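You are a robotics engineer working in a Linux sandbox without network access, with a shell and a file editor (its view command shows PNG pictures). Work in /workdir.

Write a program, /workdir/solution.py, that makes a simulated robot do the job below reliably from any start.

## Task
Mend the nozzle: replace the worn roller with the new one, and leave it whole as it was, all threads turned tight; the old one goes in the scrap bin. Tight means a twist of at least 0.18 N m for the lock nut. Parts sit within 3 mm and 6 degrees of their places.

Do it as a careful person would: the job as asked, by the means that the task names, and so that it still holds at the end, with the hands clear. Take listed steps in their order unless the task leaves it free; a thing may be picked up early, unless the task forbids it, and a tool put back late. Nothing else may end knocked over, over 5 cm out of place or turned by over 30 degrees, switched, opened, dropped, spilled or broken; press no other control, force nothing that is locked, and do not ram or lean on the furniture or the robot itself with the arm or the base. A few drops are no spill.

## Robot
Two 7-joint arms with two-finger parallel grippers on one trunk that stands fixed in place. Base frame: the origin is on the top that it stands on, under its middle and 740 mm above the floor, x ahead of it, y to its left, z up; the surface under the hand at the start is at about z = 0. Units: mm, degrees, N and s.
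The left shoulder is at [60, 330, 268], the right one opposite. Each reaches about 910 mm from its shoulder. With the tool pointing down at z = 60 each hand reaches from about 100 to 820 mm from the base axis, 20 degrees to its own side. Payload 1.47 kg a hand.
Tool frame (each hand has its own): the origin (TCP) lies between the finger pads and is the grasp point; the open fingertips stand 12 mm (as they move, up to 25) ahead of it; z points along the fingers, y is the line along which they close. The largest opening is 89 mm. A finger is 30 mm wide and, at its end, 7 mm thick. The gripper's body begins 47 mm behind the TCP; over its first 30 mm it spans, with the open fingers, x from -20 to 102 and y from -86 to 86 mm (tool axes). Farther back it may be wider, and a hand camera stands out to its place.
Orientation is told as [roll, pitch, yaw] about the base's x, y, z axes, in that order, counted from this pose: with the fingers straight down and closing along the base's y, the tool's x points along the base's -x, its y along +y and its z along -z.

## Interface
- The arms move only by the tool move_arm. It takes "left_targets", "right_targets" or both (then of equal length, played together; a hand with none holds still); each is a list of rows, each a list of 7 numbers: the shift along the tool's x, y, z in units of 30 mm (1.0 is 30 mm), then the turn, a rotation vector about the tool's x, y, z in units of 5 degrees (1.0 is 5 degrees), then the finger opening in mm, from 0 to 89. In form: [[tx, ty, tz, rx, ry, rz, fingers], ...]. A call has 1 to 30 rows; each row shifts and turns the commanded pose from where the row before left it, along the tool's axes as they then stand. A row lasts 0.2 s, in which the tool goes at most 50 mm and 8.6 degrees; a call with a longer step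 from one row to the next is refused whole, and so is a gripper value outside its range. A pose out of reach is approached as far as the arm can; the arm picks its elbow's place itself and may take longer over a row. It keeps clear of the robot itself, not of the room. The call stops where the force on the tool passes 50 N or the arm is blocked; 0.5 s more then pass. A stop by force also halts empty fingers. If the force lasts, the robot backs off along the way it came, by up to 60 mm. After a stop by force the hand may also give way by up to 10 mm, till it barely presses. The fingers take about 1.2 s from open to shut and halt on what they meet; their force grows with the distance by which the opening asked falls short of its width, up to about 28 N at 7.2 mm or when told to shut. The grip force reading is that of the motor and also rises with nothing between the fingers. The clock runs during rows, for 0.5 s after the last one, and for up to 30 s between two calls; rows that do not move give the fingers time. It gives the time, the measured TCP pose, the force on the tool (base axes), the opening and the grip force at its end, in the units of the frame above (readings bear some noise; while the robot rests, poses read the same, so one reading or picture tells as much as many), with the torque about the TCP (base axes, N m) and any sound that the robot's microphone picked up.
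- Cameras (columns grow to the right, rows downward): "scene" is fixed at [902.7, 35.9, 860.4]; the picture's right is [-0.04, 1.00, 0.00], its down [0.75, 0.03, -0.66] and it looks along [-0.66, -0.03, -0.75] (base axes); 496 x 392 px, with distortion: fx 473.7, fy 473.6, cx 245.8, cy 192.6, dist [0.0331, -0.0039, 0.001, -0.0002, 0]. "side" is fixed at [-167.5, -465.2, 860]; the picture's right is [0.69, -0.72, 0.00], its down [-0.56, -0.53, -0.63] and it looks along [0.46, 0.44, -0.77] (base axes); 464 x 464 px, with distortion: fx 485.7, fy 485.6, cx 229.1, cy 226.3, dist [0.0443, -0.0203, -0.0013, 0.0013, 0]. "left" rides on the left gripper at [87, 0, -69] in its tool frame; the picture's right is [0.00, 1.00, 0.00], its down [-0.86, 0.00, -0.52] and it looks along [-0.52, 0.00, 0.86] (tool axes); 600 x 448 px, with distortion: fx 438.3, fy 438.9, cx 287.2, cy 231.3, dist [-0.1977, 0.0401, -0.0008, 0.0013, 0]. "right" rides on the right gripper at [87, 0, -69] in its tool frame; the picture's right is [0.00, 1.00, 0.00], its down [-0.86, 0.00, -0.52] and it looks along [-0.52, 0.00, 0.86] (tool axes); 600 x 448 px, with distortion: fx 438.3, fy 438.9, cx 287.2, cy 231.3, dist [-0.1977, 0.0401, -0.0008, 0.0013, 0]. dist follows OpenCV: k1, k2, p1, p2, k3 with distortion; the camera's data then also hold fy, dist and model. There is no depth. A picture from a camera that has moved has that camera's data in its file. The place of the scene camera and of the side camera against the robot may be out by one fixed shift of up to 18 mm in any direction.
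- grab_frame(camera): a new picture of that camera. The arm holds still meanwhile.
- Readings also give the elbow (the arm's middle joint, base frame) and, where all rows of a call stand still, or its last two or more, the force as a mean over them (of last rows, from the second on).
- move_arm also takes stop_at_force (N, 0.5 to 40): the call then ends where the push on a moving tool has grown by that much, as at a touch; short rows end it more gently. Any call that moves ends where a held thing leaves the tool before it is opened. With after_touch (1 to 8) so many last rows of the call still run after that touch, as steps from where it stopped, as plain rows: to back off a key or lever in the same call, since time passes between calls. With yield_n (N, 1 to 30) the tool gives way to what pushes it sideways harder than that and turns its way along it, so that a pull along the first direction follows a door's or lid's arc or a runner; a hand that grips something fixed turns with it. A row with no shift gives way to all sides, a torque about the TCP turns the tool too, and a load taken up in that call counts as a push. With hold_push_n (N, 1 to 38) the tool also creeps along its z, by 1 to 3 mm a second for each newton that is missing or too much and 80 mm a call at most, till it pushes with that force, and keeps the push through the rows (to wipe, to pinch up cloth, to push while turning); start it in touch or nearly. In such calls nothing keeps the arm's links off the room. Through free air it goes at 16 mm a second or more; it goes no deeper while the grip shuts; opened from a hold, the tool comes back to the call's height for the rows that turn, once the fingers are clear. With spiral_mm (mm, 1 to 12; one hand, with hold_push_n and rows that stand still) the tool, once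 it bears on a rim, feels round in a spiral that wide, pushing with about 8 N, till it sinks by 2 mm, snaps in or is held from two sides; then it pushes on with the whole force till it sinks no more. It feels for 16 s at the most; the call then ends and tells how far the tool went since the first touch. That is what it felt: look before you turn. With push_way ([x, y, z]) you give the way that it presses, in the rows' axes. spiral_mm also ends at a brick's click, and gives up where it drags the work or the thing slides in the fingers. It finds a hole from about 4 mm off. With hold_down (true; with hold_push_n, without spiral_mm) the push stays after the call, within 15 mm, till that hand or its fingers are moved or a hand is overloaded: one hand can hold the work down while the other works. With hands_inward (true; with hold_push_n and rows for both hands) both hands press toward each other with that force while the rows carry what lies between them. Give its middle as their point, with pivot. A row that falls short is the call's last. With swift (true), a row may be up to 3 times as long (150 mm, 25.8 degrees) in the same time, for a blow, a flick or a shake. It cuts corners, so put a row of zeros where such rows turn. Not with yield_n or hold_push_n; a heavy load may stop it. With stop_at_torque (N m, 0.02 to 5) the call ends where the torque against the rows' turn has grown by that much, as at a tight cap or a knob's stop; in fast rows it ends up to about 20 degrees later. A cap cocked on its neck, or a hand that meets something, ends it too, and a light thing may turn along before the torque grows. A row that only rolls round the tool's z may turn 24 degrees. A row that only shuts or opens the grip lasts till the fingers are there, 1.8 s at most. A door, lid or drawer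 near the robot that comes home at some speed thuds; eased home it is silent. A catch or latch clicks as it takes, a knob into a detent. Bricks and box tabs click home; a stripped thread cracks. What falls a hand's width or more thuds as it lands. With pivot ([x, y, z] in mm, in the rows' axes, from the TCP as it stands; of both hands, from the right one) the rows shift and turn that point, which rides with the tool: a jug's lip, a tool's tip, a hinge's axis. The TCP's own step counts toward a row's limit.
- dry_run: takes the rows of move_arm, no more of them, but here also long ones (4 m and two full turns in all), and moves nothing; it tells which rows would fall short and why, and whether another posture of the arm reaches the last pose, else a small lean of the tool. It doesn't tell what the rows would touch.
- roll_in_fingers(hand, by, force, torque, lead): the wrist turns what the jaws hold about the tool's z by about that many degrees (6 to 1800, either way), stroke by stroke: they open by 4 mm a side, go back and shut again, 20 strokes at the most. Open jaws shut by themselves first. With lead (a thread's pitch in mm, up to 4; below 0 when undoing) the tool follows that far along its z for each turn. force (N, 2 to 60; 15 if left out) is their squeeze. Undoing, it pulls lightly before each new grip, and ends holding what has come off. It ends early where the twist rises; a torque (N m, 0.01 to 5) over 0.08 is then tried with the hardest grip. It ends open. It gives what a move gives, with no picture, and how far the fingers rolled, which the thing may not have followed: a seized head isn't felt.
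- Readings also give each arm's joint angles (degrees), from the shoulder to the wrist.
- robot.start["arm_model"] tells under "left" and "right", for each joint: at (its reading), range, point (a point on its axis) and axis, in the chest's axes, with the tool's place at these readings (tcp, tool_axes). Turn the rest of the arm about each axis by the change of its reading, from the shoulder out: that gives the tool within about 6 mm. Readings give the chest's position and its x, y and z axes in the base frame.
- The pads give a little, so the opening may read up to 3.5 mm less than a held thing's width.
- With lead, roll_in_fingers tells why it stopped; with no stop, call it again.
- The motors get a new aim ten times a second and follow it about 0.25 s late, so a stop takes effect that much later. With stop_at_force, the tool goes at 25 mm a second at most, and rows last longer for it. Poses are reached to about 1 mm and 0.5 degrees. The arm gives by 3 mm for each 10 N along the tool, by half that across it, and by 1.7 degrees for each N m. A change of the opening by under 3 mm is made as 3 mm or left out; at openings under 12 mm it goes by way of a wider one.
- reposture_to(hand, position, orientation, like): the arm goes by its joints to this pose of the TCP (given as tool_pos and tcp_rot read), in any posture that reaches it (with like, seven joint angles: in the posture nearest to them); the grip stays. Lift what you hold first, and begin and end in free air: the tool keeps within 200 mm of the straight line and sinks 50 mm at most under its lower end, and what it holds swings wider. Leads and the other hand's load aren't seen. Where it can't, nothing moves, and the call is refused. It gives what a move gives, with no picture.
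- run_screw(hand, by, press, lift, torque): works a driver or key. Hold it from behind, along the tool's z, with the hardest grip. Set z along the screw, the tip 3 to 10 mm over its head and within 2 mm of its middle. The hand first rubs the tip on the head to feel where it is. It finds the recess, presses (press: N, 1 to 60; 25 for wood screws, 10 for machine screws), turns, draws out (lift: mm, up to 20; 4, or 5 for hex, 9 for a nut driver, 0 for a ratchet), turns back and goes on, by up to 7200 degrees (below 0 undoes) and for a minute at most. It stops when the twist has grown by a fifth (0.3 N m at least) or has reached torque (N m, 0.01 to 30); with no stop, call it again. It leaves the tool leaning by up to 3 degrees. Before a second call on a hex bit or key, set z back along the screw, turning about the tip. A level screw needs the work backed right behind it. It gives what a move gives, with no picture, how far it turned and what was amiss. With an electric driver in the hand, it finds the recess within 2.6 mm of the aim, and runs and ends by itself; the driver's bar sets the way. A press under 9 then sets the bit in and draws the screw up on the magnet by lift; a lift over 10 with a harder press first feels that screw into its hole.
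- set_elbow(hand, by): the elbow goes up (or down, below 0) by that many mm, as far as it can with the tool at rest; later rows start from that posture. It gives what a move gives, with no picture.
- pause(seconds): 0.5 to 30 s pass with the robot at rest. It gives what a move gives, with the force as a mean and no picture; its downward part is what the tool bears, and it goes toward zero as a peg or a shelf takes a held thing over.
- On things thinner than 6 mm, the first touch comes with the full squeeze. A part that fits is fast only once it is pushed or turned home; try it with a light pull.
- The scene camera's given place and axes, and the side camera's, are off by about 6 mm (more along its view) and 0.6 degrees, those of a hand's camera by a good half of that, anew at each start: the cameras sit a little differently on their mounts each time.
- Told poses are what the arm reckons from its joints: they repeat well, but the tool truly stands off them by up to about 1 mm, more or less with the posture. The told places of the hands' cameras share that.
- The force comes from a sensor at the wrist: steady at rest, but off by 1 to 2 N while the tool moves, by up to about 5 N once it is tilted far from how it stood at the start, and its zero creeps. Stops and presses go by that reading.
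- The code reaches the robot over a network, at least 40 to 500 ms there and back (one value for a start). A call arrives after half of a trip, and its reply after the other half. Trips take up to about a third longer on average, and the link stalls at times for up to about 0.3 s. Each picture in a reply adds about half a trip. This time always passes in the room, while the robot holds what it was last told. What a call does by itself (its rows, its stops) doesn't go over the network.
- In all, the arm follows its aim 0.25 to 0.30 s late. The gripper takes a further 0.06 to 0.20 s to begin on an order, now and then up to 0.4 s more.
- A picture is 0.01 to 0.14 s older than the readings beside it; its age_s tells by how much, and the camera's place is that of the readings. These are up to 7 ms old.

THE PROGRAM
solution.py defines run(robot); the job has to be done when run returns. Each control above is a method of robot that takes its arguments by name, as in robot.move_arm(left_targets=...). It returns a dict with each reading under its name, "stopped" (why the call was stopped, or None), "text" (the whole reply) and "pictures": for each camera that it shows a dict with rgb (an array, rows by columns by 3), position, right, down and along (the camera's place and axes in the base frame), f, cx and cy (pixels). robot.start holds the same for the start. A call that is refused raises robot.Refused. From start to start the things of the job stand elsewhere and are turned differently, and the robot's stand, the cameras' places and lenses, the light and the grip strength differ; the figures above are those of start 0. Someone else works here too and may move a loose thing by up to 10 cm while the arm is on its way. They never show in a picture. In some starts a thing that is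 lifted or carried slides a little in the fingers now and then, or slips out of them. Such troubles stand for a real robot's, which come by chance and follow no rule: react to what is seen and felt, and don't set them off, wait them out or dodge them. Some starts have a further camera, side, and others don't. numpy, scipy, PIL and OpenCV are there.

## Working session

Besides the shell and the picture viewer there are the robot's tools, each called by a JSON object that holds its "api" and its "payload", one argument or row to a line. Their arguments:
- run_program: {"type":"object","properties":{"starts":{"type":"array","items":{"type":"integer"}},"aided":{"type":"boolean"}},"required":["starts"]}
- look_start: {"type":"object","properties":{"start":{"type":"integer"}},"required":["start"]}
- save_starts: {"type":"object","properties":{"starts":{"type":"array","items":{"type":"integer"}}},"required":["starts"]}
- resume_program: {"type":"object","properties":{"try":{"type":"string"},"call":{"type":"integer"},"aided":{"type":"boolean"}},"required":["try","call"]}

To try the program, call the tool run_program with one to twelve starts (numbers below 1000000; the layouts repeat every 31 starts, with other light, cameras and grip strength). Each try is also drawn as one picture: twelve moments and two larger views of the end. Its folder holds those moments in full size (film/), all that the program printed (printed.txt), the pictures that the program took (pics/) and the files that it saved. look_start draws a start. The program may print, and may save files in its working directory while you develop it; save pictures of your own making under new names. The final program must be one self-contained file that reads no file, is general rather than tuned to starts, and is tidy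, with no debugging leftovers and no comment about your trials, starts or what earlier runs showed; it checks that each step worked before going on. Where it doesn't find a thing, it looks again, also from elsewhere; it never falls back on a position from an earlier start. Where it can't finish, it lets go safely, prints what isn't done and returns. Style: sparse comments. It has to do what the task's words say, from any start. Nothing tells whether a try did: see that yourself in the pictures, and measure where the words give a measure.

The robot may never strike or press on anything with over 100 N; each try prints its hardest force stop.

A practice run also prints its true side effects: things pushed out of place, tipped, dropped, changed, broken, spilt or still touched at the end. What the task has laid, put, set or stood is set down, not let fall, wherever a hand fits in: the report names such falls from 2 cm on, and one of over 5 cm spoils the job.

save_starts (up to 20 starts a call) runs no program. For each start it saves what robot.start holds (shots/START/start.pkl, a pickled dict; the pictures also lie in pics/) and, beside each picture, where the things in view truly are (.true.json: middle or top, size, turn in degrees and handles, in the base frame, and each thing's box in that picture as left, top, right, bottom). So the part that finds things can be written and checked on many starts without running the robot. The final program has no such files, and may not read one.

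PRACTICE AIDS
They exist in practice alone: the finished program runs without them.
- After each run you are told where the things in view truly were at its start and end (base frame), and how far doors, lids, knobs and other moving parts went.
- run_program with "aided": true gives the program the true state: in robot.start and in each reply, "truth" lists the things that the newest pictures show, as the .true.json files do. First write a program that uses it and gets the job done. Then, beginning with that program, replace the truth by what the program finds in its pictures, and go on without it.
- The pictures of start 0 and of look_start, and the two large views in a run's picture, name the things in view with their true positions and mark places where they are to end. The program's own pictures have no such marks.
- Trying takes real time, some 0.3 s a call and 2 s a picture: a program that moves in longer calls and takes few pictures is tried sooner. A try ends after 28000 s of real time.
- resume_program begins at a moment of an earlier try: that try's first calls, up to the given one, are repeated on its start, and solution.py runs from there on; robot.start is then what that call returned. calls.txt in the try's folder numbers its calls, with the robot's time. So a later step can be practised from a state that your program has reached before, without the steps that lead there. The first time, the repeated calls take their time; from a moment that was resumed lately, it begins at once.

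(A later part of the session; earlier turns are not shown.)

{"api": "run_program", "payload": {
  "starts": [20,15,21,22,24,25,29,30,7,23,26,28]
}}

```text
start 20: the program ran to its end; ended at 986 s after 444 calls; force stops 1, the hardest at 56 N; side effects: none; picture: runs/032_start20/film.png
truly, at the start (base frame, mm): new roller middle [339.0, -344.0, 22.0], turned 21.0 degrees; sole plate middle [306.0, -130.0, 45.0], turned -90.0 degrees; lock nut middle [352.0, -54.0, 46.0], turned -90.0 degrees; lock nut middle [352.0, -206.0, 46.0], turned -90.0 degrees; worn roller middle [284.0, -130.0, 36.0], turned -90.0 degrees; scrap bin top [265.0, 195.0, 8.0], turned -90.0 degrees; leaflet middle [600.0, -107.0, 133.0], turned -85.0 degrees; turbo nozzle middle [338.0, -130.0, 31.0], turned -90.0 degrees; scrap bin middle [265.0, 195.0, 35.0], turned -90.0 degrees
truly, at the end (base frame, mm): new roller middle [283.0, -131.0, 36.0], turned -90.0 degrees; sole plate middle [143.0, -128.0, 11.0], turned -90.0 degrees; lock nut middle [385.0, 55.0, 9.0], turned 45.0 degrees; lock nut middle [403.0, -428.0, 9.0], turned 61.0 degrees; worn roller middle [264.0, 198.0, 28.0], turned -90.0 degrees; scrap bin top [265.0, 195.0, 8.0], turned -90.0 degrees; scrap bin middle [265.0, 195.0, 35.0], turned -90.0 degrees
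Setback: the new roller slipped out of the fingers.
Setback: the fingers can't get at the sole plate.
Setback: the fingers can't get at the sole plate.
Setback: the fingers can't get at the sole plate.
Setback: the fingers can't get at the sole plate.
Setback: the fingers can't get at the sole plate.
Setback: the fingers can't get at the sole plate.
Setback: the fingers can't get at the sole plate.
Setback: the fingers can't get at the sole plate.
Setback: the fingers can't get at the sole plate.
Setback: the fingers can't get at the sole plate.
Setback: the fingers can't get at the sole plate.
Setback: the fingers can't get at the sole plate.
Setback: the fingers can't get at the sole plate.
Setback: the fingers can't get at the sole plate.
Not done: putting back the sole plate, tightening the right lock nut, tightening the left lock nut.

start 15: the program ran to its end; ended at 910 s after 438 calls; force stops 5, the hardest at 50 N; side effects: none; picture: runs/032_start15/film.png
truly, at the start (base frame, mm): new roller middle [266.0, -304.0, 20.0], turned 85.0 degrees; sole plate middle [306.0, 70.0, 45.0], turned -90.0 degrees; lock nut middle [352.0, 146.0, 46.0], turned -90.0 degrees; lock nut middle [352.0, -6.0, 46.0], turned -90.0 degrees; worn roller middle [284.0, 70.0, 36.0], turned -90.0 degrees; scrap bin top [265.0, 395.0, 8.0], turned -90.0 degrees; turbo nozzle middle [339.0, 70.0, 31.0], turned -90.0 degrees; leaflet middle [571.0, 87.0, 133.0], turned -92.0 degrees; scrap bin middle [265.0, 395.0, 35.0], turned -90.0 degrees
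truly, at the end (base frame, mm): new roller middle [283.0, 70.0, 36.0], turned 90.0 degrees; sole plate middle [143.0, 67.0, 11.0], turned -90.0 degrees; lock nut middle [384.0, 255.0, 9.0], turned -60.0 degrees; lock nut middle [304.0, -103.0, 9.0], turned -90.0 degrees; worn roller middle [265.0, 393.0, 28.0], turned 90.0 degrees; scrap bin top [265.0, 395.0, 8.0], turned -90.0 degrees; scrap bin middle [265.0, 395.0, 35.0], turned -90.0 degrees
Setback: the fingers can't get at the sole plate.
Setback: the fingers can't get at the sole plate.
Setback: the fingers can't get at the sole plate.
Setback: the fingers can't get at the sole plate.
Setback: the fingers can't get at the sole plate.
Setback: the fingers can't get at the sole plate.
Setback: the fingers can't get at the sole plate.
Setback: the fingers can't get at the sole plate.
Setback: the fingers can't get at the sole plate.
Setback: the fingers can't get at the sole plate.
Setback: the fingers can't get at the sole plate.
Setback: the fingers can't get at the sole plate.
Setback: the fingers can't get at the sole plate.
Setback: the fingers can't get at the sole plate.
Not done: putting back the sole plate, tightening the right lock nut, tightening the left lock nut.

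start 21: the program ran to its end; ended at 883 s after 443 calls; force stops 1, the hardest at 50 N; side effects: none; picture: runs/032_start21/film.png
truly, at the start (base frame, mm): new roller middle [295.0, -324.0, 23.0], turned -150.0 degrees; sole plate middle [306.0, -30.0, 45.0], turned -90.0 degrees; lock nut middle [352.0, 46.0, 46.0], turned -90.0 degrees; lock nut middle [352.0, -106.0, 46.0], turned -90.0 degrees; worn roller middle [284.0, -30.0, 36.0], turned -90.0 degrees; scrap bin top [265.0, 295.0, 8.0], turned -90.0 degrees; leaflet middle [580.0, 48.0, 133.0], turned -85.0 degrees; turbo nozzle middle [338.0, -30.0, 31.0], turned -90.0 degrees; scrap bin middle [265.0, 295.0, 35.0], turned -90.0 degrees
truly, at the end (base frame, mm): new roller middle [283.0, -31.0, 36.0], turned -90.0 degrees; sole plate middle [142.0, -27.0, 11.0], turned -90.0 degrees; lock nut middle [384.0, 160.0, 9.0], turned 45.0 degrees; lock nut middle [296.0, -208.0, 9.0], turned -104.0 degrees; worn roller middle [265.0, 297.0, 28.0], turned -90.0 degrees; scrap bin top [265.0, 295.0, 8.0], turned -90.0 degrees; scrap bin middle [265.0, 295.0, 35.0], turned -90.0 degrees
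Setback: the fingers can't get at the sole plate.
Setback: the fingers can't get at the sole plate.
Setback: the fingers can't get at the sole plate.
Setback: the fingers can't get at the sole plate.
Setback: the fingers can't get at the sole plate.
Setback: the fingers can't get at the sole plate.
Setback: the fingers can't get at the sole plate.
Setback: the fingers can't get at the sole plate.
Setback: the fingers can't get at the sole plate.
Setback: the fingers can't get at the sole plate.
Setback: the fingers can't get at the sole plate.
Setback: the fingers can't get at the sole plate.
Setback: the fingers can't get at the sole plate.
Setback: the fingers can't get at the sole plate.
Not done: putting back the sole plate, tightening the right lock nut, tightening the left lock nut.

start 22: the program ran to its end; ended at 952 s after 482 calls; force stops 4, the hardest at 50 N; side effects: none; picture: runs/032_start22/film.png
truly, at the start (base frame, mm): new roller middle [260.0, -354.0, 23.0], turned 146.0 degrees; sole plate middle [306.0, -80.0, 45.0], turned -90.0 degrees; lock nut middle [352.0, -4.0, 46.0], turned -90.0 degrees; lock nut middle [352.0, -156.0, 46.0], turned -90.0 degrees; worn roller middle [284.0, -80.0, 36.0], turned -90.0 degrees; scrap bin top [265.0, 245.0, 8.0], turned -90.0 degrees; turbo nozzle middle [338.0, -80.0, 31.0], turned -90.0 degrees; leaflet middle [569.0, -52.0, 133.0], turned -87.0 degrees; scrap bin middle [265.0, 245.0, 35.0], turned -90.0 degrees
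truly, at the end (base frame, mm): new roller middle [283.0, -80.0, 36.0], turned -90.0 degrees; sole plate middle [144.0, -79.0, 11.0], turned -90.0 degrees; lock nut middle [384.0, 103.0, 9.0], turned -135.0 degrees; lock nut middle [353.0, -269.0, 9.0], turned 75.0 degrees; worn roller middle [265.0, 246.0, 28.0], turned -90.0 degrees; scrap bin top [265.0, 245.0, 8.0], turned -90.0 degrees; scrap bin middle [265.0, 245.0, 35.0], turned -90.0 degrees
Setback: the right hand was held up (out of reach).
Setback: the right hand was held up (out of reach).
Setback: the fingers can't get at the sole plate.
Setback: the fingers can't get at the sole plate.
Setback: the fingers can't get at the sole plate.
Setback: the fingers can't get at the sole plate.
Setback: the fingers can't get at the sole plate.
Setback: the fingers can't get at the sole plate.
Setback: the fingers can't get at the sole plate.
Setback: the fingers can't get at the sole plate.
Setback: the fingers can't get at the sole plate.
Setback: the fingers can't get at the sole plate.
Setback: the fingers can't get at the sole plate.
Setback: the fingers can't get at the sole plate.
Setback: the fingers can't get at the sole plate.
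Setback: the fingers can't get at the sole plate.
Not done: putting back the sole plate, tightening the right lock nut, tightening the left lock nut.

start 24: the program ran to its end; ended at 1062 s after 478 calls; force stops 2, the hardest at 50 N; side effects: none; picture: runs/032_start24/film.png
truly, at the start (base frame, mm): new roller middle [258.0, -277.0, 24.0], turned 180.0 degrees; sole plate middle [306.0, -30.0, 45.0], turned -90.0 degrees; lock nut middle [352.0, 46.0, 46.0], turned -90.0 degrees; lock nut middle [352.0, -106.0, 46.0], turned -90.0 degrees; worn roller middle [284.0, -30.0, 36.0], turned -90.0 degrees; scrap bin top [265.0, 295.0, 8.0], turned -90.0 degrees; leaflet middle [581.0, -65.0, 133.0], turned -83.0 degrees; turbo nozzle middle [338.0, -30.0, 31.0], turned -90.0 degrees; scrap bin middle [265.0, 295.0, 35.0], turned -90.0 degrees
truly, at the end (base frame, mm): new roller middle [283.0, -29.0, 36.0], turned -90.0 degrees; sole plate middle [143.0, -28.0, 11.0], turned -90.0 degrees; lock nut middle [388.0, 155.0, 9.0], turned 116.0 degrees; lock nut middle [351.0, -367.0, 9.0], turned 45.0 degrees; worn roller middle [266.0, 295.0, 28.0], turned -90.0 degrees; scrap bin top [265.0, 295.0, 8.0], turned -90.0 degrees; scrap bin middle [265.0, 295.0, 35.0], turned -90.0 degrees
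Setback: the worn roller doesn't sit right in the fingers.
Setback: the fingers can't get at the sole plate.
Setback: the fingers can't get at the sole plate.
Setback: the fingers can't get at the sole plate.
Setback: the fingers can't get at the sole plate.
Setback: the fingers can't get at the sole plate.
Setback: the fingers can't get at the sole plate.
Setback: the fingers can't get at the sole plate.
Setback: the fingers can't get at the sole plate.
Setback: the fingers can't get at the sole plate.
Setback: the fingers can't get at the sole plate.
Setback: the fingers can't get at the sole plate.
Setback: the fingers can't get at the sole plate.
Setback: the fingers can't get at the sole plate.
Setback: the fingers can't get at the sole plate.
Not done: putting back the sole plate, tightening the right lock nut, tightening the left lock nut.

start 25: the program ran to its end; ended at 1182 s after 583 calls; force stops 1, the hardest at 50 N; side effects: none; picture: runs/032_start25/film.png
truly, at the start (base frame, mm): new roller middle [267.0, -411.0, 23.0], turned -24.0 degrees; sole plate middle [306.0, -30.0, 45.0], turned -90.0 degrees; lock nut middle [352.0, 46.0, 46.0], turned -90.0 degrees; lock nut middle [352.0, -106.0, 46.0], turned -90.0 degrees; worn roller middle [284.0, -30.0, 36.0], turned -90.0 degrees; scrap bin top [265.0, 295.0, 8.0], turned -90.0 degrees; scrap bin middle [265.0, 295.0, 35.0], turned -90.0 degrees; turbo nozzle middle [338.0, -30.0, 31.0], turned -90.0 degrees; leaflet middle [633.0, -86.0, 133.0], turned -91.0 degrees
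truly, at the end (base frame, mm): new roller middle [283.0, -29.0, 36.0], turned 90.0 degrees; sole plate middle [305.0, -29.0, 45.0], turned -90.0 degrees; lock nut middle [351.0, 47.0, 46.0], turned -9.0 degrees; lock nut middle [351.0, -105.0, 46.0], turned 49.0 degrees; worn roller middle [267.0, 297.0, 28.0], turned -90.0 degrees; scrap bin top [265.0, 295.0, 8.0], turned -90.0 degrees; scrap bin middle [265.0, 295.0, 35.0], turned -90.0 degrees
Setback: the fingers can't get at the sole plate.
Setback: the fingers can't get at the sole plate.
Setback: the fingers can't get at the sole plate.
Setback: the right hand was held up (out of reach).
Setback: the fingers can't get at the sole plate.
Setback: the fingers can't get at the sole plate.
The nozzle is mended.

start 29: the program ran to its end; ended at 1149 s after 585 calls; force stops 0; side effects: none; picture: runs/032_start29/film.png
truly, at the start (base frame, mm): new roller middle [366.0, -347.0, 20.0], turned 114.0 degrees; sole plate middle [306.0, -30.0, 45.0], turned -90.0 degrees; lock nut middle [352.0, 46.0, 46.0], turned -90.0 degrees; lock nut middle [352.0, -106.0, 46.0], turned -90.0 degrees; worn roller middle [284.0, -30.0, 36.0], turned -90.0 degrees; scrap bin top [265.0, 295.0, 8.0], turned -90.0 degrees; leaflet middle [584.0, -39.0, 133.0], turned -81.0 degrees; turbo nozzle middle [338.0, -30.0, 31.0], turned -90.0 degrees; scrap bin middle [265.0, 295.0, 35.0], turned -90.0 degrees
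truly, at the end (base frame, mm): new roller middle [285.0, -30.0, 36.0], turned -90.0 degrees; sole plate middle [307.0, -28.0, 45.0], turned -90.0 degrees; lock nut middle [353.0, 47.0, 46.0], turned 69.0 degrees; lock nut middle [353.0, -105.0, 46.0], turned 157.0 degrees; worn roller middle [267.0, 297.0, 28.0], turned -90.0 degrees; scrap bin top [265.0, 295.0, 8.0], turned -90.0 degrees; scrap bin middle [265.0, 295.0, 35.0], turned -90.0 degrees
The nozzle is mended.

start 30: the program ran to its end; ended at 1206 s after 581 calls; force stops 0; side effects: none; picture: runs/032_start30/film.png
truly, at the start (base frame, mm): new roller middle [200.0, -184.0, 24.0], turned 164.0 degrees; sole plate middle [306.0, 70.0, 45.0], turned -90.0 degrees; lock nut middle [352.0, 146.0, 46.0], turned -90.0 degrees; lock nut middle [352.0, -6.0, 46.0], turned -90.0 degrees; worn roller middle [284.0, 70.0, 36.0], turned -90.0 degrees; scrap bin top [265.0, 395.0, 8.0], turned -90.0 degrees; scrap bin middle [265.0, 395.0, 35.0], turned -90.0 degrees; leaflet middle [599.0, 7.0, 133.0], turned -101.0 degrees; turbo nozzle middle [339.0, 70.0, 31.0], turned -90.0 degrees
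truly, at the end (base frame, mm): new roller middle [283.0, 70.0, 36.0], turned -90.0 degrees; sole plate middle [304.0, 71.0, 45.0], turned -90.0 degrees; lock nut middle [352.0, 147.0, 46.0], turned 73.0 degrees; lock nut middle [351.0, -5.0, 46.0], turned 70.0 degrees; worn roller middle [266.0, 397.0, 28.0], turned 90.0 degrees; scrap bin top [265.0, 395.0, 8.0], turned -90.0 degrees; scrap bin middle [265.0, 395.0, 35.0], turned -90.0 degrees
Setback: the worn roller slipped out of the fingers.
Setback: the sole plate slipped out of the fingers.
Setback: the fingers can't get at the sole plate.
Setback: the fingers can't get at the sole plate.
Setback: the fingers can't get at the sole plate.
Setback: the fingers can't get at the sole plate.
Setback: the fingers can't get at the sole plate.
Setback: the fingers can't get at the sole plate.
Setback: the fingers can't get at the sole plate.
Setback: the fingers can't get at the sole plate.
The nozzle is mended.

start 7: the program ran to its end; ended at 1153 s after 570 calls; force stops 0; side effects: none; picture: runs/032_start7/film.png
truly, at the start (base frame, mm): new roller middle [252.0, -168.0, 24.0], turned 38.0 degrees; sole plate middle [306.0, 70.0, 45.0], turned -90.0 degrees; lock nut middle [352.0, 146.0, 46.0], turned -90.0 degrees; lock nut middle [352.0, -6.0, 46.0], turned -90.0 degrees; worn roller middle [284.0, 70.0, 36.0], turned -90.0 degrees; scrap bin top [265.0, 395.0, 8.0], turned -90.0 degrees; leaflet middle [578.0, 130.0, 133.0], turned -96.0 degrees; scrap bin middle [265.0, 395.0, 35.0], turned -90.0 degrees; turbo nozzle middle [339.0, 70.0, 31.0], turned -90.0 degrees
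truly, at the end (base frame, mm): new roller middle [283.0, 71.0, 36.0], turned 90.0 degrees; sole plate middle [304.0, 71.0, 45.0], turned -90.0 degrees; lock nut middle [351.0, 147.0, 46.0], turned -20.0 degrees; lock nut middle [351.0, -5.0, 46.0], turned 30.0 degrees; worn roller middle [267.0, 394.0, 28.0], turned 90.0 degrees; scrap bin top [265.0, 395.0, 8.0], turned -90.0 degrees; scrap bin middle [265.0, 395.0, 35.0], turned -90.0 degrees
Setback: the fingers missed the sole plate.
Setback: the fingers can't get at the sole plate.
Setback: the sole plate slipped out of the fingers.
Setback: the fingers can't get at the sole plate.
Setback: the lock nut doesn't sit right in the fingers.
Setback: the lock nut doesn't sit right in the fingers.
The nozzle is mended.

start 23: the program ran to its end; ended at 1074 s after 513 calls; force stops 1, the hardest at 50 N; side effects: none; picture: runs/032_start23/film.png
truly, at the start (base frame, mm): new roller middle [284.0, -301.0, 23.0], turned 142.0 degrees; sole plate middle [306.0, 20.0, 45.0], turned -90.0 degrees; lock nut middle [352.0, 96.0, 46.0], turned -90.0 degrees; lock nut middle [352.0, -56.0, 46.0], turned -90.0 degrees; worn roller middle [284.0, 20.0, 36.0], turned -90.0 degrees; scrap bin top [265.0, 345.0, 8.0], turned -90.0 degrees; leaflet middle [606.0, 123.0, 133.0], turned -100.0 degrees; scrap bin middle [265.0, 345.0, 35.0], turned -90.0 degrees; turbo nozzle middle [339.0, 20.0, 31.0], turned -90.0 degrees
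truly, at the end (base frame, mm): new roller middle [284.0, 19.0, 36.0], turned -90.0 degrees; sole plate middle [139.0, -41.0, 11.0], turned -89.0 degrees; lock nut middle [384.0, 204.0, 9.0], turned 120.0 degrees; lock nut middle [352.0, -168.0, 9.0], turned 76.0 degrees; worn roller middle [266.0, 342.0, 28.0], turned 90.0 degrees; scrap bin top [265.0, 345.0, 8.0], turned -90.0 degrees; scrap bin middle [265.0, 345.0, 35.0], turned -90.0 degrees
Setback: the fingers can't get at the sole plate.
Setback: the fingers can't get at the sole plate.
Setback: the fingers can't get at the sole plate.
Setback: the fingers can't get at the sole plate.
Setback: the fingers can't get at the sole plate.
Setback: the fingers can't get at the sole plate.
Setback: the fingers can't get at the sole plate.
Setback: the fingers can't get at the sole plate.
Setback: the fingers can't get at the sole plate.
Setback: the fingers can't get at the sole plate.
Setback: the fingers can't get at the sole plate.
Setback: the fingers can't get at the sole plate.
Setback: the fingers can't get at the sole plate.
Setback: the fingers can't get at the sole plate.
Not done: putting back the sole plate, tightening the right lock nut, tightening the left lock nut.

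start 26: the program ran to its end; ended at 1092 s after 531 calls; force stops 2, the hardest at 50 N; side effects: none; picture: runs/032_start26/film.png
truly, at the start (base frame, mm): new roller middle [278.0, -144.0, 20.0], turned 177.0 degrees; sole plate middle [306.0, 20.0, 45.0], turned -90.0 degrees; lock nut middle [352.0, 96.0, 46.0], turned -90.0 degrees; lock nut middle [352.0, -56.0, 46.0], turned -90.0 degrees; worn roller middle [284.0, 20.0, 36.0], turned -90.0 degrees; scrap bin top [265.0, 345.0, 8.0], turned -90.0 degrees; leaflet middle [579.0, 69.0, 133.0], turned -89.0 degrees; scrap bin middle [265.0, 345.0, 35.0], turned -90.0 degrees; turbo nozzle middle [339.0, 20.0, 31.0], turned -90.0 degrees
truly, at the end (base frame, mm): new roller middle [285.0, 19.0, 36.0], turned -90.0 degrees; sole plate middle [149.0, 42.0, 11.0], turned -91.0 degrees; lock nut middle [388.0, 203.0, 9.0], turned 45.0 degrees; lock nut middle [352.0, -239.0, 9.0], turned -120.0 degrees; worn roller middle [266.0, 345.0, 28.0], turned 90.0 degrees; scrap bin top [265.0, 345.0, 8.0], turned -90.0 degrees; scrap bin middle [265.0, 345.0, 35.0], turned -90.0 degrees
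Setback: the sole plate slipped out of the fingers.
Setback: the new roller slipped out of the fingers.
Setback: the new roller slipped out of the fingers.
Setback: the fingers can't get at the sole plate.
Setback: the fingers can't get at the sole plate.
Setback: the fingers can't get at the sole plate.
Setback: the fingers can't get at the sole plate.
Setback: the fingers can't get at the sole plate.
Setback: the fingers can't get at the sole plate.
Setback: the fingers can't get at the sole plate.
Setback: the fingers can't get at the sole plate.
Setback: the fingers can't get at the sole plate.
Setback: the fingers can't get at the sole plate.
Setback: the fingers can't get at the sole plate.
Setback: the fingers can't get at the sole plate.
Setback: the fingers can't get at the sole plate.
Setback: the fingers can't get at the sole plate.
Not done: putting back the sole plate, tightening the right lock nut, tightening the left lock nut.

start 28: the program ran to its end; ended at 971 s after 438 calls; force stops 3, the hardest at 50 N; side effects: none; picture: runs/032_start28/film.png
truly, at the start (base frame, mm): new roller middle [276.0, -304.0, 23.0], turned 34.0 degrees; sole plate middle [306.0, -30.0, 45.0], turned -90.0 degrees; lock nut middle [352.0, 46.0, 46.0], turned -90.0 degrees; lock nut middle [352.0, -106.0, 46.0], turned -90.0 degrees; worn roller middle [284.0, -30.0, 36.0], turned -90.0 degrees; scrap bin top [265.0, 295.0, 8.0], turned -90.0 degrees; leaflet middle [558.0, -100.0, 133.0], turned -91.0 degrees; turbo nozzle middle [338.0, -30.0, 31.0], turned -90.0 degrees; scrap bin middle [265.0, 295.0, 35.0], turned -90.0 degrees
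truly, at the end (base frame, mm): new roller middle [284.0, -31.0, 36.0], turned 90.0 degrees; sole plate middle [143.0, -76.0, 11.0], turned -90.0 degrees; lock nut middle [384.0, 156.0, 9.0], turned -60.0 degrees; lock nut middle [408.0, -344.0, 9.0], turned 74.0 degrees; worn roller middle [267.0, 296.0, 28.0], turned -90.0 degrees; scrap bin top [265.0, 295.0, 8.0], turned -90.0 degrees; scrap bin middle [265.0, 295.0, 35.0], turned -90.0 degrees
Setback: the fingers can't get at the sole plate.
Setback: the fingers can't get at the sole plate.
Setback: the fingers can't get at the sole plate.
Setback: the fingers can't get at the sole plate.
Setback: the fingers can't get at the sole plate.
Setback: the fingers can't get at the sole plate.
Setback: the fingers can't get at the sole plate.
Setback: the fingers can't get at the sole plate.
Setback: the fingers can't get at the sole plate.
Setback: the fingers can't get at the sole plate.
Setback: the fingers can't get at the sole plate.
Setback: the fingers can't get at the sole plate.
Setback: the fingers can't get at the sole plate.
Setback: the fingers can't get at the sole plate.
Not done: putting back the sole plate, tightening the right lock nut, tightening the left lock nut.
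```

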